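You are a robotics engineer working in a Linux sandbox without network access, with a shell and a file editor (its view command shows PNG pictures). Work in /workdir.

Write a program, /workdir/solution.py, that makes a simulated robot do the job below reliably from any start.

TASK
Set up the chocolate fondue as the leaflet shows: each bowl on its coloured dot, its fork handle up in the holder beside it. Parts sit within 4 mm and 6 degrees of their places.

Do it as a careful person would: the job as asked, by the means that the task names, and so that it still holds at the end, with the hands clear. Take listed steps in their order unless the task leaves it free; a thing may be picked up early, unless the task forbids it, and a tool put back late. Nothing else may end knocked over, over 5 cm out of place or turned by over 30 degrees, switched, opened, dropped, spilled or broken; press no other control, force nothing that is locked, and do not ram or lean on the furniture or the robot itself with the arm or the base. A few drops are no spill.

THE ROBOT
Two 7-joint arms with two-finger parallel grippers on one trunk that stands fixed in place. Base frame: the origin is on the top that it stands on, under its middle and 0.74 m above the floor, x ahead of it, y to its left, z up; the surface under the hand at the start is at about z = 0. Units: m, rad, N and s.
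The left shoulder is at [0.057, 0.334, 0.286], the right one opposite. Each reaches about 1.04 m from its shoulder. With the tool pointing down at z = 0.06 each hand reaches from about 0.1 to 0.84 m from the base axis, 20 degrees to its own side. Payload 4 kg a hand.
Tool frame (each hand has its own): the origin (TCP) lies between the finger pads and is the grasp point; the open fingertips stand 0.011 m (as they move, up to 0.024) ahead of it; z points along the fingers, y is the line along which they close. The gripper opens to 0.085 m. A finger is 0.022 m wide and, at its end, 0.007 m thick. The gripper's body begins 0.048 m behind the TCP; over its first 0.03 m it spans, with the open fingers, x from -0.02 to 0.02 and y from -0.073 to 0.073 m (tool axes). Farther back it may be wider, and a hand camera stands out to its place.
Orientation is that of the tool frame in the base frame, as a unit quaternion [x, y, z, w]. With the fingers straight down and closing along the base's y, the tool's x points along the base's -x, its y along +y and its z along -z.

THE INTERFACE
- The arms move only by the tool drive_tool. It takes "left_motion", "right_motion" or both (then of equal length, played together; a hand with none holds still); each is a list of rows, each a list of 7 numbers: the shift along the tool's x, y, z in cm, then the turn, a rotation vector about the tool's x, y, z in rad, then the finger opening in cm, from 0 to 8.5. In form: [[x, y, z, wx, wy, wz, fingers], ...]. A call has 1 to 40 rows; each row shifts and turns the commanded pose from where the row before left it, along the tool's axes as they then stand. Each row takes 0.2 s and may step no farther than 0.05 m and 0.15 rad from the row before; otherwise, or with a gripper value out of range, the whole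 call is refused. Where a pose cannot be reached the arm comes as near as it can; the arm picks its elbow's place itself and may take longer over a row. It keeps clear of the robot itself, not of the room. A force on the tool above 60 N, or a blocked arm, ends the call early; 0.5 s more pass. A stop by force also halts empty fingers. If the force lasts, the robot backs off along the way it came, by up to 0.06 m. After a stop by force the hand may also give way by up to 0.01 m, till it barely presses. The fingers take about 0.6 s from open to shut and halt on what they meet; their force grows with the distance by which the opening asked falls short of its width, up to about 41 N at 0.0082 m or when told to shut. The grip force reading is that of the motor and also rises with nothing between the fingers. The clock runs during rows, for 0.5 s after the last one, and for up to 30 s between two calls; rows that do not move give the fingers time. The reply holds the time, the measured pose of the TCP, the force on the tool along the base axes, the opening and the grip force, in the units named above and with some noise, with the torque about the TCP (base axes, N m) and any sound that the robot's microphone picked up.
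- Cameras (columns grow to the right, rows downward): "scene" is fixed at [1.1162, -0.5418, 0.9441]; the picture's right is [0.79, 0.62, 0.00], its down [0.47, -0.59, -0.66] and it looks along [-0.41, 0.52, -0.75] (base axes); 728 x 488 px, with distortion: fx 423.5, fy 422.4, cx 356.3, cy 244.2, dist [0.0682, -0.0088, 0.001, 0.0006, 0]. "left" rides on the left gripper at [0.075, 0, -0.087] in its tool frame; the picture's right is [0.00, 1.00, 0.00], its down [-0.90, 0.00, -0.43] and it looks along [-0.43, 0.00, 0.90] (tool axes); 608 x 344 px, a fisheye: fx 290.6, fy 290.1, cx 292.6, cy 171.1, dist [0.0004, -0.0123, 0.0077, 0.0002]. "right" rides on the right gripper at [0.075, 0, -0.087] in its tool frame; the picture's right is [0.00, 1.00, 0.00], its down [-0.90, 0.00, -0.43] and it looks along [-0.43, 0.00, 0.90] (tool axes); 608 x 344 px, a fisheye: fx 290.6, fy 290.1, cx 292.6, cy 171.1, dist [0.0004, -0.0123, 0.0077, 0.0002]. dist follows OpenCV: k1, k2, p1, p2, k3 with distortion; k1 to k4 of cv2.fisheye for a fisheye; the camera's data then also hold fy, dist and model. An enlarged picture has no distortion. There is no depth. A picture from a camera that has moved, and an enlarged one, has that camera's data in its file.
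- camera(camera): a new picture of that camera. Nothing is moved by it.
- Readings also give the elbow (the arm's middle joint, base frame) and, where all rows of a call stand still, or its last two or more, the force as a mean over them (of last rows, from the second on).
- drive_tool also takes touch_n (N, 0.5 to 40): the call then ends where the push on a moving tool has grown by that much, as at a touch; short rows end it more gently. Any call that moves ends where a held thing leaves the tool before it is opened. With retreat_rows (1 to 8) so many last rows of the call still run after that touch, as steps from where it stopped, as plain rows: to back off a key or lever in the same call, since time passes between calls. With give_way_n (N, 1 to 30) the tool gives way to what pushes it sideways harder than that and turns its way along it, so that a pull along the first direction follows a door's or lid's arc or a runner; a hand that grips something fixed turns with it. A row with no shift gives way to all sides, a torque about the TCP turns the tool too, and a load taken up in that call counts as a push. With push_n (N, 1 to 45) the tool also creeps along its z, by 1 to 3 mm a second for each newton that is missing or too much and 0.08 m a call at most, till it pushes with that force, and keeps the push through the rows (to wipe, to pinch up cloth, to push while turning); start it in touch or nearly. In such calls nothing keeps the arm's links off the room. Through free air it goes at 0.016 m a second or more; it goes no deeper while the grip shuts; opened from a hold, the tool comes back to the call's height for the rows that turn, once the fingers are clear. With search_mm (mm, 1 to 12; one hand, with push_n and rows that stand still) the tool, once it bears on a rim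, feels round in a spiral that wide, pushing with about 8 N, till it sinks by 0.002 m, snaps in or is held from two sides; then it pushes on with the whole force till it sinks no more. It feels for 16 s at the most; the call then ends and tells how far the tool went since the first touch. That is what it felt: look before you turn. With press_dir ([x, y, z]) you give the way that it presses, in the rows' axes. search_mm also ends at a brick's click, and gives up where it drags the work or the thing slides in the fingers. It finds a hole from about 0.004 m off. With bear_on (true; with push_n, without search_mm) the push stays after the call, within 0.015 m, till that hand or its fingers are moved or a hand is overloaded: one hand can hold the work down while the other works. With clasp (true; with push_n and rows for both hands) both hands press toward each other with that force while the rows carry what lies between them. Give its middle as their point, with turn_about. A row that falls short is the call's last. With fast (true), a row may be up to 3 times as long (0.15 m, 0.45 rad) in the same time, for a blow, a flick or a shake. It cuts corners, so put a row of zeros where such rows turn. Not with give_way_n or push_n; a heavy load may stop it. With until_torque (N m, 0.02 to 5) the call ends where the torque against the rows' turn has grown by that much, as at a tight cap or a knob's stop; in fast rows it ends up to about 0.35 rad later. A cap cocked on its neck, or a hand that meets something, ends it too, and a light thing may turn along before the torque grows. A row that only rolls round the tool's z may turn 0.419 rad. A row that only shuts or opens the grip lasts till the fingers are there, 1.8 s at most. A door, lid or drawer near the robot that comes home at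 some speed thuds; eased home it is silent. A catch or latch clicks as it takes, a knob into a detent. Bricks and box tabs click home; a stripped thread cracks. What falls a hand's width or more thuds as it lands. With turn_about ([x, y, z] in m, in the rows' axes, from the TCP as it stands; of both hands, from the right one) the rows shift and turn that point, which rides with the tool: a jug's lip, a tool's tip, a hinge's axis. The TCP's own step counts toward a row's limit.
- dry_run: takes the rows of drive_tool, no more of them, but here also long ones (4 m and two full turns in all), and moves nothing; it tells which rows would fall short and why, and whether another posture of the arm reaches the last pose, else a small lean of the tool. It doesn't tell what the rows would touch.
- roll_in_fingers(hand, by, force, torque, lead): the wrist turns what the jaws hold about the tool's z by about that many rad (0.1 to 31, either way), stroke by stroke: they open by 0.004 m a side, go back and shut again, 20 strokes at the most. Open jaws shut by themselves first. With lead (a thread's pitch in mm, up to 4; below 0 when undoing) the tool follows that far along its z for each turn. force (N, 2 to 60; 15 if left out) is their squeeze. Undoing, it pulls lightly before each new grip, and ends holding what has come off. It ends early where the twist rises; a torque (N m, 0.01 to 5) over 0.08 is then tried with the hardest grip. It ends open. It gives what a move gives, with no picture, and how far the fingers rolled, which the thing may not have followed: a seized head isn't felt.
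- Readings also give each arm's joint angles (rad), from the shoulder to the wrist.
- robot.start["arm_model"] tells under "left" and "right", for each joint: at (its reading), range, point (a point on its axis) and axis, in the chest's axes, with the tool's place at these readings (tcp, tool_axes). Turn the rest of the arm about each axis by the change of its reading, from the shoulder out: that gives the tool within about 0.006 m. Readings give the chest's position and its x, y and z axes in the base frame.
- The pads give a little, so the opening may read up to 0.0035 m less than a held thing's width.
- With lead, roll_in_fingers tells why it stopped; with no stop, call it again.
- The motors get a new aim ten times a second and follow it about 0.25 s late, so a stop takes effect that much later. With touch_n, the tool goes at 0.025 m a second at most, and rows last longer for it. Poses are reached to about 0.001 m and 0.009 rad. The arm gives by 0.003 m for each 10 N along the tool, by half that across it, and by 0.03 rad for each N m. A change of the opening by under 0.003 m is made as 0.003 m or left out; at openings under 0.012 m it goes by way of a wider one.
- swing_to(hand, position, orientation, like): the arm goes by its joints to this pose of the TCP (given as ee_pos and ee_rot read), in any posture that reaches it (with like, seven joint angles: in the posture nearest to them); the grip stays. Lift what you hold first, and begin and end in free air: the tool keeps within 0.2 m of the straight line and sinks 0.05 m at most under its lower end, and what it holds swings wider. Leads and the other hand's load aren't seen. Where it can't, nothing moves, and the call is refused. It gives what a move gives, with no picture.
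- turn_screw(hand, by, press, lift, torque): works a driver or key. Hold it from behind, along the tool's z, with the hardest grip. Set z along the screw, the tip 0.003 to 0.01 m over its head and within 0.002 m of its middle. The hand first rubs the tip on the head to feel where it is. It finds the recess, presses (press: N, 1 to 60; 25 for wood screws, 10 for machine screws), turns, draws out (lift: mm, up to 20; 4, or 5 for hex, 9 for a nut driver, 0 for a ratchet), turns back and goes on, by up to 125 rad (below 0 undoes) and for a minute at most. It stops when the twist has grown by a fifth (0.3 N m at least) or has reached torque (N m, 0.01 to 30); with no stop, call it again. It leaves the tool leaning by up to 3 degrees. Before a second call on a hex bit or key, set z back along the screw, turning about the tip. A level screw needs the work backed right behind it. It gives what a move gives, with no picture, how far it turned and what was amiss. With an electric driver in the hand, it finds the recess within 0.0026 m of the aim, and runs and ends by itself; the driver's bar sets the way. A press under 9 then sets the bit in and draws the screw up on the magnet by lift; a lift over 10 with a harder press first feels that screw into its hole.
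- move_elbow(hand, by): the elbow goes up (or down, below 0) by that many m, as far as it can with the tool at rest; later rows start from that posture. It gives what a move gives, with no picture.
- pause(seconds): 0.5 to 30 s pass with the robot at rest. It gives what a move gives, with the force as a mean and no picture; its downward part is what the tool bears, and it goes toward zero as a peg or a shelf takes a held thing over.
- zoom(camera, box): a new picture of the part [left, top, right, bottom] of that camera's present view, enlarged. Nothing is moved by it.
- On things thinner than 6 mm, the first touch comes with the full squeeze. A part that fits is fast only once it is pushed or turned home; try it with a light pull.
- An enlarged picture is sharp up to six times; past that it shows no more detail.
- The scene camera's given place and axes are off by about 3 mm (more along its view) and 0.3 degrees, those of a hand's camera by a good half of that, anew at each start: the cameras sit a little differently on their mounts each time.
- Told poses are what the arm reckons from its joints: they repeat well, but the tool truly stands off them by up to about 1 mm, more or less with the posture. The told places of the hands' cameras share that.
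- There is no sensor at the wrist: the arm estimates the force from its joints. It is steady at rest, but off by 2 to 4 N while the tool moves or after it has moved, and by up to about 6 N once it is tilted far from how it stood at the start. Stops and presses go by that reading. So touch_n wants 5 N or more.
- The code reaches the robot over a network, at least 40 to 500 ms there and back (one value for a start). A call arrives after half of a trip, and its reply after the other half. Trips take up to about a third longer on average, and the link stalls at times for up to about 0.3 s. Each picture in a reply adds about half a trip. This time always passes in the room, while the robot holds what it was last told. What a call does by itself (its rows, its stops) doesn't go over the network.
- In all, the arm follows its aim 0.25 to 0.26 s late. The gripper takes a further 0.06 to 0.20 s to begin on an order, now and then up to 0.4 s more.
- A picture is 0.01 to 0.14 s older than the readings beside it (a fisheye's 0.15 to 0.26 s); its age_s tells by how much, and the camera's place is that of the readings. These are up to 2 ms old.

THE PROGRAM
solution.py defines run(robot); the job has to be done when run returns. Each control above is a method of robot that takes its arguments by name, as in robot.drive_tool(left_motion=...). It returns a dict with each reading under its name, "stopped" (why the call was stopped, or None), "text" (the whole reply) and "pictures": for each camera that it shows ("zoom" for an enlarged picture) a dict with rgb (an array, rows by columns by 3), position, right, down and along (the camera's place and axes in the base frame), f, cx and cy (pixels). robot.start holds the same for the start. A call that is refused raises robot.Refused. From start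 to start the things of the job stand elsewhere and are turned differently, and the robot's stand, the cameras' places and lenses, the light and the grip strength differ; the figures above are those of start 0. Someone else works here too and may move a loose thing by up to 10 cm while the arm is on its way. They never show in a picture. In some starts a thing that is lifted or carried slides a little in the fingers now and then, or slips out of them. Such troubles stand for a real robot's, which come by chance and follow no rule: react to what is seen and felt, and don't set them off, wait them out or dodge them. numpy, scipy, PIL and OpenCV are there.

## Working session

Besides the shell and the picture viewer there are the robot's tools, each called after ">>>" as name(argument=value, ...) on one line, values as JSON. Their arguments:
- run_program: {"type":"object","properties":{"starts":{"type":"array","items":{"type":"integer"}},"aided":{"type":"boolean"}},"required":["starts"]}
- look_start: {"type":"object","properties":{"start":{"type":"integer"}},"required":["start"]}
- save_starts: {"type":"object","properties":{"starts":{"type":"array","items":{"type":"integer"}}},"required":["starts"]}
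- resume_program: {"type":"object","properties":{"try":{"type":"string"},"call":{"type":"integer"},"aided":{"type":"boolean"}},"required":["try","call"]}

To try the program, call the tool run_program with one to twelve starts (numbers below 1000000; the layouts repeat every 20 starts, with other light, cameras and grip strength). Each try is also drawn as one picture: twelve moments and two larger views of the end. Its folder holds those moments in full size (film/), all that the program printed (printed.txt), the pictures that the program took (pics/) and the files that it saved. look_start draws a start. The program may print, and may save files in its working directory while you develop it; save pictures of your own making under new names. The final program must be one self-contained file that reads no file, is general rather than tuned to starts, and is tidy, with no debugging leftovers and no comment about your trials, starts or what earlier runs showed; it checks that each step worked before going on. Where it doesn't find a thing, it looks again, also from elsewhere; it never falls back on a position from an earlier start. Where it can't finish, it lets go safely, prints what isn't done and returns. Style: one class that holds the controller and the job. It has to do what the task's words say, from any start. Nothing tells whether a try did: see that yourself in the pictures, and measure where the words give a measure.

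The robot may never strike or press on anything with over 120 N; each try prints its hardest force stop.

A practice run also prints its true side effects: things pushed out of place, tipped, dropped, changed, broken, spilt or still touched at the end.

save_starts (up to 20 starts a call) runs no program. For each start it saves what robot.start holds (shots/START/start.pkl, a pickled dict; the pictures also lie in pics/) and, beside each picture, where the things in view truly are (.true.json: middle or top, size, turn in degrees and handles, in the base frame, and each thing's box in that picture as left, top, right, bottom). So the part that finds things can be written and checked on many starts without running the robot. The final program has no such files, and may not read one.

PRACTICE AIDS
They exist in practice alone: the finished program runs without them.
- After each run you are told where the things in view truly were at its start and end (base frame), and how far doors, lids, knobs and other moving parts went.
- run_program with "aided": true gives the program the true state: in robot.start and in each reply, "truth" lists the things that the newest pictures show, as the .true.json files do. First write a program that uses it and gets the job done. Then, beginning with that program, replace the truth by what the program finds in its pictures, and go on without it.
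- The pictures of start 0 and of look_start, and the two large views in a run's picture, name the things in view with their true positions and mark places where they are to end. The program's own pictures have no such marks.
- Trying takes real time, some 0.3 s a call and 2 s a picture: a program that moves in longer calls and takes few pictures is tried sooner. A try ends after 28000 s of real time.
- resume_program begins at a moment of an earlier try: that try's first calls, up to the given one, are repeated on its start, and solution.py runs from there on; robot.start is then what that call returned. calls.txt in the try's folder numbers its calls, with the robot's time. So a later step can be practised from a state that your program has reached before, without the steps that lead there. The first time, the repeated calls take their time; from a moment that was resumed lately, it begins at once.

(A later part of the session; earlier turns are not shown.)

```bash
cd /workdir; cat src/a_shapes.py src/b_vision.py
```

```text
"""Set up the chocolate fondue in the leaflet's order: tealight, legs, ring, pot, bowls, forks.

Every thing is found by fitting its outline to the edges in a picture. The hand cameras are
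calibrated on the board first. Each part is looked at before it is gripped, measured again in the
fingers above its place, lowered by touch, and checked after it is let go.
Poses are 4 x 4 matrices; lengths are in metres, except in the shape tables, which use millimetres.
"""
import itertools

import cv2
import numpy as np
from scipy.spatial import cKDTree
from scipy.spatial.transform import Rotation

MM = 0.001
HANDS = ("left", "right")
SIDE = {"left": 1.0, "right": -1.0}
OTHER = {"left": "right", "right": "left"}


# ---------------------------------------------------------------- rigid motions

def rigid(shift=(0, 0, 0), turn=(0, 0, 0)):
    """Pose(s) from a shift and a rotation vector."""
    shift, turn = np.broadcast_arrays(np.asarray(shift, float), np.asarray(turn, float))
    pose = np.zeros(shift.shape[:-1] + (4, 4))
    axes = Rotation.from_rotvec(turn.reshape(-1, 3).copy()).as_matrix()
    pose[..., :3, :3] = axes.reshape(shift.shape + (3,))
    pose[..., :3, 3] = shift
    pose[..., 3, 3] = 1
    return pose


def axes_pose(origin, axes):
    """The pose with this origin and these x, y and z axes."""
    return rigid(origin, Rotation.from_matrix(np.transpose(axes)).as_rotvec())


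def about(axis, angle):
    """Turn(s) about axis 0, 1 or 2."""
    return rigid(turn=np.multiply.outer(angle, np.eye(3)[axis]))


def along(axis, length):
    """Shift(s) along axis 0, 1 or 2."""
    return rigid(np.multiply.outer(length, np.eye(3)[axis]))


def invert(pose):
    back = np.zeros_like(pose)
    back[..., :3, :3] = np.swapaxes(pose[..., :3, :3], -1, -2)
    back[..., :3, 3] = -np.einsum("...ji,...j->...i", pose[..., :3, :3], pose[..., :3, 3])
    back[..., 3, 3] = 1
    return back


def apply(pose, points):
    return points @ np.swapaxes(pose[..., :3, :3], -1, -2) + pose[..., None, :3, 3]


def turn_of(pose):
    vectors = Rotation.from_matrix(pose[..., :3, :3].reshape(-1, 3, 3)).as_rotvec()
    return vectors.reshape(pose.shape[:-2] + (3,))


def squared(pose):
    """A pose rid of the rounding errors that would otherwise grow with each refit."""
    return rigid(pose[..., :3, 3], turn_of(pose))


def length(vectors):
    return np.sqrt((vectors * vectors).sum(-1))


def heading(direction):
    """A direction laid flat, with length 1."""
    flat = direction * [1, 1, 0]
    return flat / (length(flat)[..., None] + 1e-12)


def apart(a, b):
    """Distance and angle between poses."""
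    return length(a[..., :3, 3] - b[..., :3, 3]), length(turn_of(invert(a) @ b))


def refined(path):
    """A path of poses with each step cut in three."""
    steps = invert(path[:-1]) @ path[1:]
    third = rigid(steps[:, :3, 3] / 3, turn_of(steps) / 3)
    between = np.stack([path[:-1], path[:-1] @ third, path[:-1] @ third @ third], 1)
    return np.concatenate([between.reshape(-1, 4, 4), path[-1:]])


def wrap(angle):
    return (angle + np.pi) % (2 * np.pi) - np.pi


def pointing(origin, direction):
    """A pose at an origin with its z along a direction."""
    return rigid(origin, lean_of(direction, 1.0))


def lean_of(direction, sign=-1.0):
    """The shortest turn from the vertical (down or up, by the sign) to a direction."""
    side = np.cross([0, 0, sign], direction)
    return side / (length(side) + 1e-12) * np.arctan2(length(side), sign * direction[2])


def cheapest(costs, most):
    """The flat indices of the lowest costs that aren't endless."""
    return np.argsort(costs, None)[:min(most, np.isfinite(costs).sum())]


def full_turn(count):
    return np.arange(count) * 2 * np.pi / count


DOWN = about(1, np.pi)


# ---------------------------------------------------------------- shapes
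# A shape has its z along its axis and its origin in the middle of its foot. It consists of
#   edges:  rows of point, direction and the normals of the two faces that meet there,
#   walls:  rows of x, y, z, radius and side, for the outline of round walls,
#   spots:  rows of colour, points and weight: where a colour shows (or, below 0, does not),
#   tubes:  x, y, inner and outer radius, lower and upper z; and boxes: middle and half sizes.

def circle(r, z, count, x=0.0, y=0.0):
    angles = full_turn(count) + 0.05
    return np.stack([x + r * np.cos(angles), y + r * np.sin(angles), np.full(count, float(z))], 1)


def rim(r, z, count, x=0.0, y=0.0, face=1, wall=1):
    """A round edge between a face (1 up, -1 down, 0 hidden) and a wall (1 outer, -1 inner, 0 hidden)."""
    out = circle(1, 0, count)
    return np.hstack([circle(r, z, count, x, y) * MM, np.cross([0, 0, 1], out),
                      np.tile([0, 0, face], (count, 1)), wall * out])


def border(half_x, half_y, z, count, x=0.0, y=0.0):
    """The four upper edges of a box."""
    rows = []
    for out, side in ((np.array([1, 0, 0]), np.array([0, 1, 0])), (np.array([0, 1, 0]), np.array([1, 0, 0]))):
        for sign in (-1, 1):
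            for share in np.linspace(-0.88, 0.88, count):
                point = (sign * out + share * side) * [half_x, half_y, 0] + [x, y, z]
                rows.append([*point * MM, *side, 0, 0, 1, 0, 0, 0])
    return np.array(rows)


def wall(r, low, high, count, x=0.0, y=0.0):
    return np.array([[x * MM, y * MM, z * MM, r * MM, side]
                     for z in np.linspace(low, high, count) for side in (-1, 1)])


def rod(low, high, count, x=0.0, y=0.0):
    return np.array([[x, y, z] for z in np.linspace(low, high, count)])


def make_solid(tubes=(), boxes=()):
    tubes, boxes = (np.array(rows, float).reshape(-1, 6) * MM for rows in (tubes, boxes))
    x, y, _, r, low, high = tubes.T
    corners = np.vstack([boxes[:, :3] - boxes[:, 3:], boxes[:, :3] + boxes[:, 3:],
                         np.stack([x - r, y - r, low], 1), np.stack([x + r, y + r, high], 1)])
    return dict(tubes=tubes, boxes=boxes, low=corners.min(0), high=corners.max(0))


def make_shape(edges, spots, walls=(), tubes=(), boxes=(), middle=0.0, round_=False):
    return dict(make_solid(tubes, boxes), edges=np.vstack(edges), walls=np.vstack([np.zeros((0, 5)), *walls]),
                spots=[(colour, np.array(points) * MM, weight) for colour, points, weight in spots],
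                middle=middle * MM, round=round_)


BOARD_TOP = 18
DOTS = {"green": (-40, -112), "red": (40, -112), "yellow": (-40, 112), "blue": (40, 112)}
HOLDERS = {colour: (76 * np.sign(x), 70 * np.sign(y)) for colour, (x, y) in DOTS.items()}
SOCKETS = [(55.4 * np.cos(a), 55.4 * np.sin(a)) for a in full_turn(3) + np.pi]
LEG_CUPS = [(77.5, y) for y in (12, 59, 106)]

BOARD = make_shape(
    edges=[rim(23, 24, 24), rim(20.2, 22.5, 16, wall=0), border(94.75, 149.75, 15.5, 8)]
    + [rim(r, z, 20, *at, wall=0) for at in DOTS.values() for r, z in ((12, 18), (26, 23))]
    + [rim(r, z, 14, *at, wall=0) for at in SOCKETS for r, z in ((9.5, 34), (6.4, 32.5))]
    + [rim(r, z, 14, *at, wall=0) for at in HOLDERS.values() for r, z in ((8, 63), (4.9, 61.4))],
    walls=[wall(7.9, 28, 56, 4, *at) for at in HOLDERS.values()],
    spots=[(colour, circle(6, 18, 3, *at), 0.25) for colour, at in DOTS.items()],
    tubes=[(0, 0, 19.5, 23, 0, 24)] + [(*at, 22.5, 26, 0, 23) for at in DOTS.values()]
    + [(*at, 6.4, 9.5, 0, 34) for at in SOCKETS] + [(*at, 5, 8, 0, 63) for at in HOLDERS.values()],
    boxes=[(0, 0, 9, 95, 150, 9)], middle=18)


def holder_shape(at):
    """One of the board's fork holders by itself, in the board's axes."""
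    return make_shape(edges=[rim(8, 63, 24, *at, wall=0), rim(4.9, 61.4, 16, *at, wall=0), rim(8, 18, 16, *at, face=0)],
                      walls=[wall(7.9, 22, 59, 12, *at)], spots=[], tubes=[(*at, 5, 8, 18, 63)])


def tray_shape(edges, tubes=(), boxes=()):
    rims = [(s * 110, 0, 7, 2.5, 135, 8) for s in (-1, 1)] + [(0, s * 132.5, 7, 112.5, 2.5, 8) for s in (-1, 1)]
    floor = [(x, y, 5) for x in (-95, -30, 30, 95) for y in (-120, -40, 40, 120)]
    around = [(x, y, 0) for x in (-130, 130) for y in (-100, 0, 100)]
    return make_shape(edges=[border(112.5, 135, 12, 12), border(108.5, 131, 14, 12), *edges], tubes=tubes,
                      spots=[("wood", floor, 1), ("wood", around, -0.5)],
                      boxes=[(0, 0, 0, 112.5, 135, 5), *rims, *boxes], middle=13)


POT_TRAY = tray_shape([rim(10, 25, 10, *at) for at in LEG_CUPS], tubes=[(*at, 6.8, 10, 0, 25) for at in LEG_CUPS])
FORK_TRAY = tray_shape([border(3.75, 56, z, 10, x, -65)[:20] for x, z in ((-28.5, 21), (55.7, 17))],
                       boxes=[(x, -65, 12, 3.75, 56, 12) for x in (-28.5, 55.7)])

# The leaflet is its printed face, with its z out of the paper; it leans back from its lower edge.
LEAFLET = make_shape(
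    edges=[border(152.5, 210, 0, 16), border(35.5, 54.5, 0, 5, 105.5, 101)],
    spots=[("brown", [(78, 100, 0), (105, 65, 0), (105, 135, 0), (-67, -150, 0), (-55, -70, 0), (-55, -30, 0)], 1),
           ("brown", [(20, 150, 0), (105, -170, 0), (105, 0, 0), (105, 185, 0), (-130, 100, 0)], -1)],
    boxes=[(0, 0, -3, 155, 215, 5)])
LEAFLET_REST = about(1, np.radians(60.5)) @ along(0, -0.1525)

TEALIGHT = make_shape(
    edges=[rim(18, 16, 40, wall=0), rim(19, 15.5, 40), rim(19, 0.5, 16, face=-1)],
    spots=[("pink", circle(13, 16, 8), 1), ("pink", circle(26, 16, 8), -0.7)],
    tubes=[(0, 0, 0, 19, 0, 16)], middle=10, round_=True)

LEG = make_shape(
    edges=[rim(6, 74.8, 20), rim(4, 85.6, 14), rim(6, 1, 24, face=-1)],
    walls=[wall(6, 4, 73, 24), wall(4, 78, 85, 4)],
    spots=[("black", rod(25, 68, 7), 1), ("black", rod(82, 86, 2), -0.2),
           ("black", np.vstack([circle(16, z, 4) for z in (40, 60)]), -0.6)],
    tubes=[(0, 0, 0, 6, 0, 75), (0, 0, 0, 4, 75, 87)], middle=50, round_=True)
LEG_REVERSED = along(2, 75 * MM) @ about(1, np.pi)
LEG_PROPPED = along(2, 19 * MM) @ about(1, 1.0)  # leaning on a holder, from the board or from a socket
LEG_PIN = dict(spots=[("any", rod(79, 83, 2) * MM, -0.15)])  # bare steel, which tells a lying leg's ends apart

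RING = make_shape(
    edges=[rim(48.5, 9, 48), rim(42.5, 9, 48, wall=0), rim(48.5, 0, 36, face=0), rim(42.5, 0, 36, face=0, wall=-1)]
    + [rim(7.85, 9, 18, *at) for at in SOCKETS] + [rim(4.85, 8, 10, *at, wall=0) for at in SOCKETS],
    spots=[("black", circle(45.3, 7, 12), 0.7), ("black", circle(33, 7, 6), -0.7),
           ("black", np.vstack([circle(5.5, 7, 3, *at) for at in SOCKETS]), 0.3)],
    tubes=[(0, 0, 42.3, 48.3, 0, 9)] + [(*at, 4.6, 7.7, 0, 9) for at in SOCKETS], middle=7)

POT = make_shape(
    edges=[rim(46.85, 60.4, 56), rim(42.8, 60.4, 56, wall=0), rim(46.9, 28.4, 32, face=-1)],
    walls=[wall(46.9, 32, 57, 5)],
    spots=[("cream", circle(45, 61, 10), 0.6), ("cream", circle(36, 52, 6), 0.4)],
    tubes=[(0, 0, 43, 47, 28, 61), (0, 0, 0, 41, 0, 30)], middle=50, round_=True)


def bowl_shape(colour):
    return make_shape(
        edges=[rim(27.8, 34.4, 48), rim(24.8, 34.4, 48, wall=0), rim(26.9, 11.9, 28, face=-1)],
        walls=[wall(27.6, 18, 32, 4)],
        spots=[(colour, circle(26, 34, 10), 1), (colour, circle(40, 30, 8), -0.5)],
        tubes=[(0, 0, 0, 28, 0, 35)], middle=28, round_=True)


def fork_shape(colour):
    return make_shape(
        edges=[rim(4, 97.6, 20, face=-1), rim(4.4, 170.4, 20)],
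        walls=[wall(6, 104, 166, 16), wall(1.7, 33, 93, 18)],
        spots=[(colour, rod(100, 167, 8), 1), (colour, np.vstack([rod(84, 90, 2), rod(178, 184, 2)]), -0.5),
               (colour, np.vstack([circle(15, z, 4) for z in (115, 150)]), -0.4)],
        tubes=[(0, 0, 0, 6, 96, 171), (0, 0, 0, 1.8, 30, 96), (0, 0, 0, 3.7, 0, 31)], middle=130, round_=True)


# ---------------------------------------------------------------- pictures

EDGE_BINS = 10
EDGE_ANGLE_WEIGHT = 3.0
# Hue (degrees), its width, and the least strength of each colour, in log ratios to the grey table.
HUES = {"red": (3, 15, 0.55), "pink": (25, 16, 0.25), "green": (-143, 30, 0.25), "blue": (125, 30, 0.25),
        "yellow": (-82, 12, 0.7), "wood": (-58, 16, 0.3), "brown": (-40, 16, 0.2)}


def pixels(view, points):
    """Where points, given in the camera's axes, show in its picture."""
    x, y, z = points[..., 0], points[..., 1], np.maximum(points[..., 2], 0.005)
    k = view.get("dist")
    if view.get("model") == "fisheye":
        r = np.hypot(x, y) + 1e-12
        t = np.arctan2(r, z)
        scale = t * np.polyval([*k[::-1], 1], t * t) / r
        u, v = x * scale, y * scale
    else:
        u, v = x / z, y / z
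        if k is not None:
            r2 = np.minimum(u * u + v * v, 2.0)
            scale = 1 + r2 * (k[0] + r2 * (k[1] + r2 * k[4]))
            u, v = (u * scale + 2 * k[2] * u * v + k[3] * (r2 + 2 * u * u),
                    v * scale + 2 * k[3] * u * v + k[2] * (r2 + 2 * v * v))
    return np.stack([view["cx"] + view["f"] * u, view["cy"] + view.get("fy", view["f"]) * v], -1)


def told_pose(picture):
    return axes_pose(picture["position"], [picture["right"], picture["down"], picture["along"]])


def colour_ratios(rgb):
    smooth = cv2.GaussianBlur(rgb.astype(np.float32), (0, 0), 1.0) + 4
    return np.log(smooth[..., 0] / smooth[..., 1]), np.log(smooth[..., 2] / smooth[..., 1]), smooth.mean(-1)


def colour_cast(rgb):
    red, blue, light = colour_ratios(rgb)
    grey = (abs(red) < 0.2) & (abs(blue) < 0.25) & (light > 70) & (light < 235)
    return (np.median(red[grey]), np.median(blue[grey])) if grey.mean() > 0.03 else (0.04, -0.07)


def likeness(view, colour):
    """For each pixel, how much it looks like the colour, from 0 to 1."""
    maps = view["maps"]
    if "ratios" not in maps:
        maps["ratios"] = colour_ratios(view["rgb"])
    if colour not in maps:
        red, blue, light = maps["ratios"]
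        red, blue = red - view["cast"][0], blue - view["cast"][1]
        strength = np.hypot(red, blue)
        usual = np.median(light[view["free"]])
        if colour == "black":
            like = np.clip((0.95 - light / usual) / 0.4, 0, 1) * np.clip((0.5 - strength) / 0.25, 0, 1)
        elif colour == "cream":
            like = np.clip(2.5 * light / usual - 1.5, 0, 1) * np.clip(2.3 - np.hypot(red - 0.08, blue + 0.11) / 0.07, 0, 1)
        elif colour == "any":
            like = np.clip((strength - 0.17) / 0.15, 0, 1)
        else:
            hue, width, least = HUES[colour]
            off = (np.degrees(np.arctan2(blue, red)) - hue + 180) % 360 - 180
            like = np.exp(-0.5 * (off / width) ** 4) * np.clip(2.5 * strength / least - 1.5, 0, 1)
        maps[colour] = like.astype(np.float32)
    return maps[colour]


def edge_key(places, angles):
    return np.concatenate([places, EDGE_ANGLE_WEIGHT * np.stack([np.cos(2 * angles), np.sin(2 * angles)], -1)], -1)


def edges_of(view):
    """The picture's edges: a search tree of their places and directions, and distance maps by direction."""
    maps = view["maps"]
    if "edges" not in maps:
        smooth = cv2.GaussianBlur(view["rgb"].astype(np.float32), (0, 0), view["blur"])
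        gx, gy = cv2.Scharr(smooth, -1, 1, 0) / 32, cv2.Scharr(smooth, -1, 0, 1) / 32
        xx, xy, yy = (gx * gx).sum(-1), (gx * gy).sum(-1), (gy * gy).sum(-1)
        size = np.sqrt(np.hypot(xx - yy, 2 * xy))
        angle = 0.5 * np.arctan2(2 * xy, xx - yy)
        least = np.maximum(0.016 * (smooth.mean(-1) + 25), 2.6 * np.median(size))
        rows, cols = np.indices(size.shape, dtype=np.float32)
        ahead, behind = (cv2.remap(size, cols + s * np.cos(angle), rows + s * np.sin(angle), cv2.INTER_LINEAR,
                                   borderMode=cv2.BORDER_REPLICATE) for s in (1, -1))
        crest = (size > ahead) & (size >= behind) & (size > least) & view["free"]
        _, labels, stats, _ = cv2.connectedComponentsWithStats(crest.astype(np.uint8))
        crest &= stats[labels, cv2.CC_STAT_AREA] >= 7
        crest[0, 0] = True
        nudge = 0.5 * (ahead - behind)[crest] / np.maximum((2 * size - ahead - behind)[crest], 1e-6)
        found = angle[crest]
        places = np.stack([cols[crest] + nudge * np.cos(found), rows[crest] + nudge * np.sin(found)], 1)
        distances = []
        for middle in np.arange(EDGE_BINS) * np.pi / EDGE_BINS:
            alike = crest & (abs(np.cos(angle - middle)) > np.cos(0.36))
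            distances.append(cv2.distanceTransform((~alike).astype(np.uint8), cv2.DIST_L2, 3))
        maps["edges"] = cKDTree(edge_key(places, found)), np.array(distances)
    return maps["edges"]


def cells(view, places):
    """Row and column of picture places, and whether they are in the picture and not behind the own hand."""
    height, width = view["free"].shape
    cols, rows = np.rint(np.clip(places, -5, 5000)).astype(int).T
    inside = (cols > 1) & (cols < width - 2) & (rows > 1) & (rows < height - 2)
    rows, cols = (rows * inside).T, (cols * inside).T
    return rows, cols, inside.T & view["free"][rows, cols]


def outline(shape, view, relative):
    """The outline of a shape at poses in the camera's axes.

    Gives its points, their places, normal directions and metres per pixel, and which face the camera.
    """
    eye = invert(relative)[:, None, :3, 3]
    edges, walls = shape["edges"], shape["walls"]
    sight = eye - edges[:, :3]
    facing = np.maximum((sight * edges[:, 6:9]).sum(-1), (sight * edges[:, 9:]).sum(-1)) > 0
    off = eye[..., :2] - walls[:, :2]
    share = walls[:, 3] / np.maximum(length(off), 1e-6)
    bearing = np.arctan2(off[..., 1], off[..., 0]) + walls[:, 4] * np.arccos(np.minimum(share, 1))
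    sides = walls[:, :3] + walls[:, 3:4] * np.stack([np.cos(bearing), np.sin(bearing), 0 * bearing], -1)
    points = np.concatenate([np.broadcast_to(edges[:, :3], sight.shape), sides], 1)
    ways = np.vstack([edges[:, 3:6], np.tile([0, 0, 1.0], (len(walls), 1))])
    seen = apply(relative, points)
    places = pixels(view, seen)
    way = pixels(view, apply(relative, points + 0.3 * MM * ways)) - places
    angles = np.arctan2(way[..., 0], -way[..., 1])
    return points, places, angles, np.maximum(seen[..., 2], 0.02) / view["f"], np.hstack([facing, share < 0.9])


def paint_score(shape, view, poses):
    """How well the colours in the picture agree with the shape at each pose."""
    relative = invert(view["pose"]) @ poses
    score = np.zeros(len(poses))
    for colour, points, weight in shape["spots"]:
        rows, cols, visible = cells(view, pixels(view, apply(relative, points)))
        shown = np.maximum(visible.sum(1), 0.5 * len(points))
        score += weight * (likeness(view, colour)[rows, cols] * visible).sum(1) / shown
    return score


def edge_score(shape, view, poses, slack=0.0):
    """The share of the shape's outline in view that lies on edges of the picture, and the share in view."""
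    _, places, angles, scale, facing = outline(shape, view, invert(view["pose"]) @ poses)
    rows, cols, visible = cells(view, places)
    visible &= facing & view.get("in_sight", True)
    bins = np.rint(angles * EDGE_BINS / np.pi).astype(int) % EDGE_BINS
    off = edges_of(view)[1][bins, rows, cols] / np.maximum(max(slack, 0.3 * MM) / scale, 1.5)
    count = visible.sum(1)
    on_edge = (np.exp(-0.5 * off * off) * visible).sum(1)
    return on_edge / np.maximum(count, 0.3 * facing.sum(1) + 1), count / (facing.sum(1) + 1)


def moved(base, pivot, change):
    return pivot @ rigid(change[..., :3], change[..., 3:6]) @ invert(pivot) @ base


def settle(shape, views, base, pivot, change, spread, reach):
    """Draw the shape onto the nearest edges, from several starts at once.

    A change is a shift and a turn in the pivot's axes; six more numbers move the camera on its
    mount. The spread tells how large each of them is expected to be, with 0 for those that are fixed.
    """
    free = np.flatnonzero(spread)
    probes = np.vstack([np.zeros(len(spread)), 1e-5 * np.eye(len(spread))[free]])
    change = change.copy()
    for gate in np.r_[np.geomspace(max(reach, 0.4 * MM), 0.3 * MM, 8), [0.3 * MM] * 3]:
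        trials = change + probes[:, None]
        poses = moved(base, pivot, trials)
        mount = rigid(trials[..., 6:9], trials[..., 9:]) if len(spread) > 6 else np.eye(4)
        matrix = np.tile(np.diag(spread[free] ** -2.0), (len(change), 1, 1))
        pull = -change[:, free] / spread[free] ** 2
        for view in views:
            relative = invert(view["pose"] @ mount) @ poses
            points, places, angles, scale, facing = outline(shape, view, relative[0])
            tree = edges_of(view)[0]
            nearest = tree.data[tree.query(edge_key(np.clip(places, -999, 4999), angles))[1]]
            normal = np.stack([np.cos(angles), np.sin(angles)], -1) * scale[..., None]
            off = ((nearest[..., :2] - places) * normal).sum(-1)
            width = np.maximum(gate, 1.1 * scale)
            alike = length(nearest[..., 2:] - edge_key(places, angles)[..., 2:]) < EDGE_ANGLE_WEIGHT
            near = length(nearest[..., :2] - places) * scale < 2.5 * width
            visible = cells(view, places)[2] & facing & view.get("in_sight", True)
            weight = (visible & alike & near) / (1 + (2 * off / width) ** 2) ** 2
            weight = weight / (0.5 * width) ** 2 * 20 / len(points[0])
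            slope = ((pixels(view, apply(relative[1:], points)) - places) * normal).sum(-1) / 1e-5
            matrix += np.einsum("ikp,kp,jkp->kij", slope, weight, slope)
            pull += np.einsum("ikp,kp->ki", slope, weight * off)
        change[:, free] += np.linalg.solve(matrix, pull[..., None])[..., 0]
    return change


def rate(shape, views, poses, slack=0.0):
    """Edge agreement and colour agreement of poses over several pictures, and the share in view in each."""
    edge, shown = np.array([edge_score(shape, view, poses, slack) for view in views]).transpose(1, 0, 2)
    paint = np.array([paint_score(shape, view, poses) for view in views])
    weight = (shown + 1e-3) / (shown + 1e-3).sum(0)
    return (edge * weight).sum(0), (paint * weight).sum(0), shown.T


def middle_of(shape, pose):
    return pose[..., :3, 3] + shape["middle"] * pose[..., :3, 2]


def leeway(shape, pose, level, height, tilt, heading):
    """The spread of a resting thing's pose in its own axes."""
    upward = pose[2, :3] ** 2
    turns = (tilt + (heading - tilt) * upward) * [1, 1, not shape["round"]]
    return np.r_[level + (height - level) * upward, turns]


def fit(shape, views, guess, spread, pivot=None):
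    """The pose near a guess that agrees best with the pictures: a coarse round, then a fine one about the best."""
    spread, guess = np.asarray(spread, float), squared(guess)
    pivot = guess @ along(2, shape["middle"]) if pivot is None else squared(pivot)
    random, best = np.random.default_rng(0), np.zeros(6)
    for size in (spread, np.minimum(spread, [0.002] * 3 + [0.04] * 3)):
        reach = max(0.3 * size[:3].max(), 0.015 * size[3:].max(), 0.7 * MM)
        tries = 4000 if reach > 2 * MM else 600
        changes = random.normal(size=(tries, 6)) * size * np.where(np.arange(tries) < tries / 3, 0.35, 1)[:, None]
        changes = best + changes
        edge, paint, _ = rate(shape, views, moved(guess, pivot, changes), 0.6 * reach)
        starts = np.vstack([best, changes[np.argsort(-edge - 0.4 * paint)[:13]]])
        changes = np.vstack([best, settle(shape, views, guess, pivot, starts, spread, reach)])
        edge, paint, shown = rate(shape, views, moved(guess, pivot, changes))
        score = edge + 0.4 * paint - 0.003 * ((changes / np.maximum(spread, 1e-9)) ** 2).sum(1)
        top = 1 + np.argmax(score[1:])
        best = changes[top]
    return dict(pose=moved(guess, pivot, best), edge=edge[top], paint=paint[top], score=score[top],
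                shown=shown[top].max(), sides=(shown[top] > 0.25).sum())


def is_seen(find):
    return find["edge"] > 0.55 and find["paint"] > 0.3 and find["shown"] > 0.3


def scan(shape, view, rest, turns, point, half=0.22):
    """Search around a point for a shape in a resting pose, turned any of some ways; likely poses, best first."""
    step = float(np.clip(0.06 * (shape["high"] - shape["low"])[:2].min(), 4 * MM, 10 * MM))
    ticks = np.arange(-half, half + step / 2, step)
    grid = np.stack(np.meshgrid(point[0] + ticks, point[1] + ticks, [0.0]), -1).reshape(-1, 3)
    centre = middle_of(shape, rest)
    rest = rigid([-centre[0], -centre[1], 0]) @ rest
    grid = grid[cells(view, pixels(view, apply(invert(view["pose"]), grid + [0, 0, centre[2]])))[2]]
    pool, paints = [], []
    for turned in about(2, turns) @ rest:
        poses = np.tile(turned, (len(grid), 1, 1))
        poses[:, :3, 3] += grid
        paint = paint_score(shape, view, poses)
        keep = np.argsort(-paint)[:3000 // len(turns) + 40]
        pool.append(poses[keep[paint[keep] > 0.15]])
        paints.append(paint[keep[paint[keep] > 0.15]])
    pool, paints = np.concatenate(pool), np.concatenate(paints)
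    if not len(pool):
        return []
    pool = pool[np.argsort(-edge_score(shape, view, pool, 0.6 * step)[0] - 0.6 * paints)]
    starts = distinct(shape, pool[:600], 1.9 * step, 40)
    pivots = rigid(middle_of(shape, starts))
    spread = np.array([0.01, 0.01, 0.002, 0.003, 0.003, 0.1])
    poses = moved(starts, pivots, settle(shape, [view], starts, pivots, np.zeros((len(starts), 6)), spread, step))
    edge, paint, _ = rate(shape, [view], poses)
    order = np.argsort(-edge - 0.4 * paint)
    order = order[(edge[order] > 0.3) & (paint[order] > 0.15)]
    return distinct(shape, poses[order], 0.02, 4, any_turn=True)


def distinct(shape, poses, gap, most, any_turn=False):
    """The first poses of a ranking that differ from all before them."""
    kept = []
    while len(poses) and len(kept) < most:
        kept.append(poses[0])
        far = length(middle_of(shape, poses) - middle_of(shape, poses[0])) > gap
        poses = poses[far | ((apart(poses, poses[0])[1] > 0.3) & (not any_turn))]
    return np.array(kept)


def fit_mount(views, boards):
    """The board's pose and the camera's error on its mount, from the board's pose in each of several pictures."""
    rows = [np.c_[np.eye(3), -view["pose"][:3, :3]] for view in views] + [np.eye(6)[2:3], 0.1 * np.eye(6)[3:]]
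    values = [board[:3, 3] for board in boards] + [[0.0], np.zeros(3)]
    centre, shift = np.linalg.lstsq(np.vstack(rows), np.concatenate(values), rcond=None)[0].reshape(2, 3)
    level = rigid([*centre[:2], 0], [0, 0, np.arctan2(*np.mean(boards, 0)[1::-1, 0])])
    spread = np.array([0.003, 0.003, 0.0005, 0.002, 0.002, 0.01] + [0.002] * 3 + [0.004] * 3)
    change = settle(BOARD, views, level, level, np.r_[np.zeros(6), shift, np.zeros(3)][None], spread, 0.0015)[0]
    return moved(level, level, change), rigid(change[6:9], change[9:])
```

```bash
cd /workdir; cat src/c_body.py src/d_parts.py
```

```text
# ---------------------------------------------------------------- the robot's body

def fingertip(width):
    """How far the fingertips stand ahead of the TCP at an opening."""
    return 0.024 - 0.013 * (max(width - 0.01, 0) / 0.075) ** 2


def hand_blocks(width):
    """Corner points of the pieces of the gripper that its own camera sees, in the tool's axes."""
    half, tip = width / 2 / MM, fingertip(width) / MM
    joint = (58 + 0.2 * half, -62 - 0.5 * half)
    pieces = [(11.5, [(half, tip), (half + 7.5, tip), (half, tip - 39), (half + 7.5, tip - 39)]),
              (8.0, [(half + 7, tip - 6), (half + 15, tip - 6), (half + 7, tip - 39), (half + 15, tip - 39)]),
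              (15.0, [(half + 3, tip - 37), (half + 34, tip - 37), (half + 34, tip - 55), (half + 3, tip - 52)]),
              (20.0, [(half + 1.5, tip - 40), (half + 14, tip - 37), (20, -76), (7, -76)]),
              (15.0, [(half + 17, tip - 46), (half + 34, tip - 42), (joint[0] + 9, joint[1]), (joint[0] - 12, joint[1])]),
              (16.0, [(0, -47), (24, -47), (42, -75), (0, -75)])]
    return [np.array([[x, side * y, z] for x in (-deep, deep) for y, z in corners]) * MM
            for deep, corners in pieces for side in (-1, 1)]


def hand_mask(view, width, mount):
    """Which pixels of a hand camera's picture the gripper leaves free."""
    hidden = np.zeros(view["rgb"].shape[:2], np.uint8)
    for block in hand_blocks(width):
        corners = np.clip(pixels(view, apply(invert(mount), block)), -3000, 3000).astype(np.int32)
        cv2.fillConvexPoly(hidden, cv2.convexHull(corners), 1)
    return cv2.dilate(hidden, np.ones((5, 5), np.uint8)) == 0


def hand_boxes(width):
    """The gripper as boxes in the tool's axes, in millimetres."""
    half, tip = width / 2 / MM, fingertip(width) / MM
    joint = -74 - 0.5 * half
    fingers = [(half + 3.6, tip - 19.5, 11, 3.6, 19.5), (half + 10.5, tip - 23, 8, 3.7, 16),
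               (half + 18.5, tip - 46, 15, 15.5, 9), (50 + 0.25 * half, (joint + tip - 44) / 2, 16, 16, (tip - 44 - joint) / 2)]
    return np.array([(0, side * y, z, *sizes) for y, z, *sizes in fingers for side in (-1, 1)]
                    + [(0, 0, -66, 20, 40, 18), (0, 0, -108, 36, 40, 30), (-42, 0, -98, 12, 19, 19),
                       (66, 0, -96, 32, 22, 16), (20, 0, -150, 59, 42, 13)], float)


def box_balls(boxes):
    """Balls (centre and radius) that fill boxes."""
    balls = []
    for centre, half in zip(boxes[:, :3], boxes[:, 3:]):
        r = half.min()
        ticks = [np.linspace(r - h, h - r, int(np.ceil(1.3 * (h - r) / r)) + 1) for h in half]
        for places, radius in ((ticks, r), ([(0.15 * r - h, h - 0.15 * r) for h in half], 0.15 * r)):
            points = centre + np.stack(np.meshgrid(*places), -1).reshape(-1, 3)
            balls.append(np.c_[points, np.full(len(points), radius)])
    return np.vstack(balls)


def hand_balls(width):
    """Balls that fill the gripper and the wrist behind it."""
    return np.vstack([box_balls(hand_boxes(width)), np.c_[rod(-205, -325, 5), np.full(5, 45)]]) * MM


def tube_balls(tubes):
    """Balls that line the outside of tubes."""
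    balls = []
    for x, y, _, outer, low, high in tubes:
        r = min(outer, (high - low) / 2, 8 * MM)
        for z in np.linspace(low + r, high - r, int(np.ceil((high - low - 2 * r) / max(1.5 * r, 6 * MM))) + 1):
            points = circle(outer - r, z, int(4 * (outer - r) / r) + 1, x, y)
            balls.append(np.c_[points, np.full(len(points), r)])
    return np.vstack(balls)


def gaps(solids, points, most=0.07):
    """The distance of points from the nearest of the solids, each a shape and its pose; below 0 inside."""
    flat = points.reshape(-1, 3)
    least = np.full(len(flat), most)
    for solid, pose in solids:
        local = apply(invert(pose), flat)
        near = np.flatnonzero(((local > solid["low"] - most) & (local < solid["high"] + most)).all(1))
        local = local[near]
        beyond = [abs(local - box[:3]) - box[3:] for box in solid["boxes"]]
        for x, y, inner, outer, low, high in solid["tubes"]:
            r = np.hypot(local[:, 0] - x, local[:, 1] - y)
            beyond.append(np.stack([np.maximum(r - outer, inner - r) if inner else r - outer,
                                    np.maximum(local[:, 2] - high, low - local[:, 2])], 1))
        for out in beyond:
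            least[near] = np.minimum(least[near], length(np.maximum(out, 0)) + np.minimum(out.max(1), 0))
    return least.reshape(points.shape[:-1])


def make_arm(model, chest):
    """An arm's joints in the base frame, each as a twist, from the robot's own model."""
    points, axes = apply(chest, np.array(model["point"])), np.array(model["axis"]) @ chest[:3, :3].T
    axes /= length(axes)[:, None]
    twists = np.zeros((7, 4, 4))
    twists[:, :3, :3] = np.cross(np.eye(3), axes[:, None])
    twists[:, :3, 3] = np.cross(points, axes)
    return dict(at=np.array(model["at"]), limits=np.array(model["range"]), points=points, axes=axes, twists=twists,
                tool=chest @ axes_pose(model["tcp"], model["tool_axes"]))


def forward(arm, angles):
    """The tool's pose and the joints' points and axes, for rows of joint angles."""
    turns = (angles - arm["at"])[..., None, None]
    steps = np.eye(4) + np.sin(turns) * arm["twists"] + (1 - np.cos(turns)) * (arm["twists"] @ arm["twists"])
    for joint in range(1, 7):
        steps[:, joint] = steps[:, joint - 1] @ steps[:, joint]
    points = np.einsum("njab,jb->nja", steps[..., :3, :3], arm["points"]) + steps[..., :3, 3]
    return steps[:, 6] @ arm["tool"], points, np.einsum("njab,jb->nja", steps[..., :3, :3], arm["axes"])


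def least_change(slopes, miss):
    """The smallest step of the joints toward closing a miss."""
    square = slopes.transpose(0, 2, 1) @ slopes + 1e-5 * np.eye(miss.shape[1])
    step = (slopes @ np.linalg.solve(square, miss[..., None]))[..., 0]
    return step * 0.5 / np.maximum(length(step), 0.5)[:, None]


def approach(arm, angles, pose):
    """One step of rows of joint angles toward a tool pose, and how far off they were."""
    tool, points, axes = forward(arm, angles)
    slopes = np.concatenate([np.cross(axes, tool[:, None, :3, 3] - points), 0.3 * axes], 2)
    miss = np.c_[pose[..., :3, 3] - tool[:, :3, 3], 0.3 * turn_of(pose @ invert(tool))]
    return angles + least_change(slopes, miss), length(miss)


def follow(arm, angles, path, spare=0.1):
    """The joint angles along a path of tool poses; None if the arm cannot follow with so much to spare."""
    angles, trail = np.array([angles], float), []
    least = min(slack(arm, angles)[0] - 0.02, spare)
    for pose in path:
        for _ in range(3):
            angles, miss = approach(arm, angles, pose)
        if miss[0] > 2 * MM or slack(arm, angles)[0] < least:
            return None
        trail.append(angles[0])
    return np.array(trail)


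def postures(arm, pose):
    """The easiest joint angles that reach a tool pose, for each of the wrist's two ways."""
    angles = np.array([[0, 0.8, elbow, 1.5, twist, bend, roll] for elbow in (-0.5, 0.5) for twist in (-1.3, 0, 1.3)
                       for bend in (-1.3, 1.3) for roll in (-1.8, 0, 1.8)])
    for _ in range(18):
        angles, miss = approach(arm, wrap(angles), pose)
    angles = angles[(miss < MM) & (slack(arm, angles) > 0.1) & (angles[:, 1] > 0) & (strain(angles) < 1)]
    angles = angles[np.argsort(strain(angles))]
    return angles[np.sort(np.unique(angles[:, 5] > 0, return_index=True)[1])]


def strain(angles):
    """Over 1 where the elbow has dropped far to a side, or the wrist is near an end of its travel."""
    return (abs(angles[..., [2, 4, 5, 6]]) / [1.15, 2.3, 1.85, 2.75]).max(-1)


def slack(arm, angles):
    """How far joint angles are from the nearest limit; a straight elbow counts as one."""
    room = np.minimum(angles - arm["limits"][:, 0], arm["limits"][:, 1] - angles).min(1)
    return np.minimum(room, angles[:, 3] - 0.2)


def links(arm, angles):
    """The arm's corners from its foot to the gripper, and points along it from the middle of the upper arm on."""
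    tool, points, _ = forward(arm, angles)
    points[:, 0, 2], points[:, 6] = 0, tool[:, :3, 3] - 0.18 * tool[:, :3, 2]
    corners, shares = points[:, [0, 1, 2, 3, 5, 6]], np.linspace(0, 1, 7)[:, None, None, None]
    return corners, np.concatenate(corners[:, 2:-1] * (1 - shares) + corners[:, 3:] * shares, 1)


def drawn_back(poses):
    """Where a tool goes after letting go: back along its fingers if it is level, else up."""
    level = poses[..., 2:3, 2:3] > -0.5
    return np.where(level, poses @ along(2, -0.03), along(2, 0.045) @ poses)


def eased(size):
    """The shares of a way, so many rows long, that are done after each row, with a gentle start and end."""
    rows = np.arange(int(np.ceil(size + 1.8)) if size > 0.3 else 1)
    steps = np.minimum(0.3 + 0.5 * np.minimum(rows, rows[::-1]), 1)
    return np.cumsum(steps) / steps.sum()


def stretch(a, b, pace, long_way=False):
    """Tool poses, one a row, straight from a to b; the tool may spin the long way round."""
    leans = [lean_of(pose[:3, 2]) for pose in (a, b)]
    first, last = (turn_of(rigid(turn=-lean) @ pose @ DOWN)[2] for lean, pose in zip(leans, (a, b)))
    spin = wrap(last - first)
    spin -= 2 * np.pi * np.sign(spin) * long_way
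    shift = b[:3, 3] - a[:3, 3]
    shares = eased(max(length(shift) / pace, (abs(spin) + length(leans[1] - leans[0])) / min(0.14, 5 * pace)))[:, None]
    leaned = rigid(a[:3, 3] + shares * shift, leans[0] + shares * (leans[1] - leans[0]))
    return leaned @ about(2, first + shares[:, 0] * spin) @ DOWN


def swing(arm, angles, posture):
    """Joint angles in a few steps to a posture. Shoulder and elbow keep the TCP near a straight line meanwhile."""
    steps = np.linspace(angles, posture, int(abs(posture - angles).max() / 0.6) + 2)
    line = np.linspace(*forward(arm, steps[[0, -1]])[0][:, :3, 3], len(steps))
    for _ in range(8):
        tool, points, axes = forward(arm, steps)
        slopes = np.cross(axes, tool[:, None, :3, 3] - points) * np.array([1, 1, 0, 1, 0, 0, 0])[:, None]
        steps += least_change(slopes, line - tool[:, :3, 3])
        steps[1:-1, 3] = np.clip(steps[1:-1, 3], 0.4, 2.3)
    return steps[1:]


def is_swing(stage):
    return stage.ndim == 2


def trace(arm, angles, way):
    """The joint angles along a way, whose stages are tool poses or a swing; None if the arm cannot take it."""
    trail = angles[None]
    for stage in way:
        if is_swing(stage):
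            more = np.concatenate(np.linspace(np.vstack([trail[-1:], stage[:-1]]), stage, 8, axis=1)[:, 1:])
        else:
            more = follow(arm, trail[-1], stage)
        if more is None:
            return None
        trail = np.vstack([trail, more])
    return trail


# ---------------------------------------------------------------- the parts and their places

def grip(height, ahead, lean=0.0, offset=0.0, bearing=0.0, flip=0.0):
    """A tool pose in a part's axes; the pads touch at a height and offset, so many mm ahead of the TCP."""
    touch = about(2, bearing) @ rigid([0, offset * MM, height * MM]) @ about(2, flip)
    return touch @ DOWN @ about(1, lean) @ along(2, -ahead * MM)


def lying_grip(height, past, lean, width, **more):
    """A grip on a lying part, with the fingertips so many mm below its axis."""
    slant = abs(np.pi / 2 - abs(lean))
    return grip(height, fingertip(width * MM) / MM - (past - 11 * np.sin(slant)) / np.cos(slant), lean, **more)


def make_part(shape, place, depth, width, opening, grips, squeeze=0, turns=24, needs=()):
    """A part with its place on the board, how deep it goes in there, and its grips, each with a cost."""
    return dict(shape=shape, place=rigid(np.multiply(place, MM)), depth=depth * MM, width=width * MM,
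                opening=opening * MM, squeeze=squeeze * MM, turns=about(2, full_turn(turns)), needs=needs,
                grips=np.array([pose for pose, _ in grips]), costs=np.array([cost for _, cost in grips]),
                balls=tube_balls(shape["tubes"]))


def make_parts():
    """The parts in the leaflet's order."""
    slants, flips = (-1.5, -1.15, -0.8, 0.8, 1.15, 1.5), (0, np.pi)
    parts = {"tealight": make_part(
        TEALIGHT, (0, 0, BOARD_TOP), 6, 37.5, 52, squeeze=32, grips=[(grip(12, 18.5), 0)]
        + [(grip(12, 20, lean), 1) for lean in (-0.17, 0.17)] + [(lying_grip(13, 4, lean, 38), 4) for lean in slants])}
    legs = ["leg 1", "leg 2", "leg 3"]
    for name, at in zip(legs, SOCKETS):
        parts[name] = make_part(
            LEG, (*at, BOARD_TOP), 16, 12, 21, grips=[(grip(62, 11, lean), 3 * abs(lean)) for lean in (0, -0.17, 0.17, -0.35)]
            + [(lying_grip(height, past, lean, 12), cost + abs(lean - 0.8) + (height > 70))
               for height in (73, 66, 59, 52, 45, 38, 29, 20, 11, 3) for past, cost in ((4, 4), (1.5, 5.5)) for lean in slants])
    parts["ring"] = make_part(
        RING, (0, 0, 93), 12, 7.3, 26, turns=3, needs=legs, grips=[
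            (grip(5, 20.5, lean, 44.6, np.radians(bearing - 90), flip), 6 * abs(lean) + abs(bearing) / 50)
            for bearing in (-22.5, -7.5, 7.5, 22.5) for flip in flips for lean in (0, -0.1, 0.1)])
    parts["pot"] = make_part(
        POT, (0, 0, 74), 28, 9, 28, needs=["ring"],
        grips=[(grip(50, 12, lean, 44, 0, flip), 8 * abs(lean)) for flip in flips for lean in (0, -0.17, 0.17)]
        + [(lying_grip(54, 10, lean, 9, offset=44, flip=flip), 4) for lean in slants for flip in flips])
    for colour, at in DOTS.items():
        parts[colour + " bowl"] = make_part(
            bowl_shape(colour), (*at, BOARD_TOP), 5, 56, 68, squeeze=49,
            grips=[(grip(24, 9, lean), 2 * abs(lean)) for lean in (0, -0.17, 0.17, -0.35)]
            + [(lying_grip(24, 9, lean, 56), 4) for lean in slants])
    for colour, at in HOLDERS.items():
        parts[colour + " fork"] = make_part(
            fork_shape(colour), (*at, BOARD_TOP), 45, 11.7, 18, turns=48,
            grips=[(lying_grip(min(height, 168 - 22 * slant), past, np.pi / 2 - slant, 12),
                    cost + 2 * abs(slant - 0.07) + 3 * (abs(slant) > 0.2))
                   for height, past, cost in ((161, 5.5, 0), (140, 5.5, 0.5), (120, 5.5, 1), (140, 2.5, 4))
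                   for slant in (-0.7, -0.3, -0.12, 0, 0.12, 0.3, 0.5, 0.85)]
            + [(grip(152, 14, lean), 3.7) for lean in (-0.2, 0.75)])
    return parts


PARTS = make_parts()
FORKS = [colour + " fork" for colour in HOLDERS]
SHAPES = {"board": BOARD, "leaflet": LEAFLET, "pot tray": POT_TRAY, "fork tray": FORK_TRAY,
          **{name: part["shape"] for name, part in PARTS.items()}}
KITS = {"right": ["pot tray", *list(PARTS)[:6]], "left": ["fork tray", *list(PARTS)[6:]]}

# A fork has play in its holder. Left alone, it leans by 7 degrees toward a flat side of its head, with its
# foot against the opposite wall. Eased over to that wall, it stays upright. It can also lean edgewise, by less.
FORK_FACING = -0.26      # the flat side's heading, from that of the fingers that took the fork from its rests
FORK_LEANING = 17 * MM   # how far the handle stands from the holder's axis when it leans
FORK_UPRIGHT = 3.2 * MM  # and how far to the other side it is eased


def fork_leans():
    """A fork's poses in its holder, from its place; the less deep it is caught, the more it can lean."""
    ticks = np.linspace(-0.8, 0.8, 41)
    x, y, depths = np.reshape(np.meshgrid(ticks, ticks, [12, 23, 34, 45]), (3, -1))
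    poses = rigid([0, 0, 45 * MM], np.c_[x, y, 0 * x]) @ along(2, -depths * MM)
    return poses[depths * np.hypot(x, y) < 9]


def fork_moves(goals, foot):
    """From tool poses that hold a fork upright: where it is let go leaning, and where the push begins and ends."""
    ahead = heading(goals[..., :3, 2])
    leaning = rigid(foot + 1.5 * MM * ahead, 0.087 * np.cross(ahead, [0, 0, 1])) @ rigid(-foot) @ goals
    square = rigid(foot, [0, 0, FORK_FACING]) @ rigid(-foot) @ goals
    square[..., 2, 3] = foot[2] + 155 * MM
    facing = heading(square[..., :3, 2])
    return leaning, *(rigid((shift - 11 * MM) * facing) @ square for shift in (-FORK_LEANING - 7 * MM, FORK_UPRIGHT))


# Room that is kept free. The trays and the board stand in a row; its axes are the board's, with x away from the robot.
# Other people's things lie at the table's ends. All of the room behind the board is shunned until the leaflet is seen.
TALLEST = 272
TABLE = make_solid(boxes=[(0, 0, -200, 2000, 2000, 200)])
TABLE_ENDS = make_solid(boxes=[box for side in (-1, 1) for box in (
    (0, side * 850, 0, 600, 300, 70), (-340, side * 830, 0, 260, 300, TALLEST))])
BACKDROP = make_solid(boxes=[(-0.57 * back, 0, -20 - back, 155, 330, 20) for back in (0, 40, 80)])
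POLE = make_solid([(0, 0, 0, 25, 0, 1000), (0, 0, 0, 70, 0, 140)])
```

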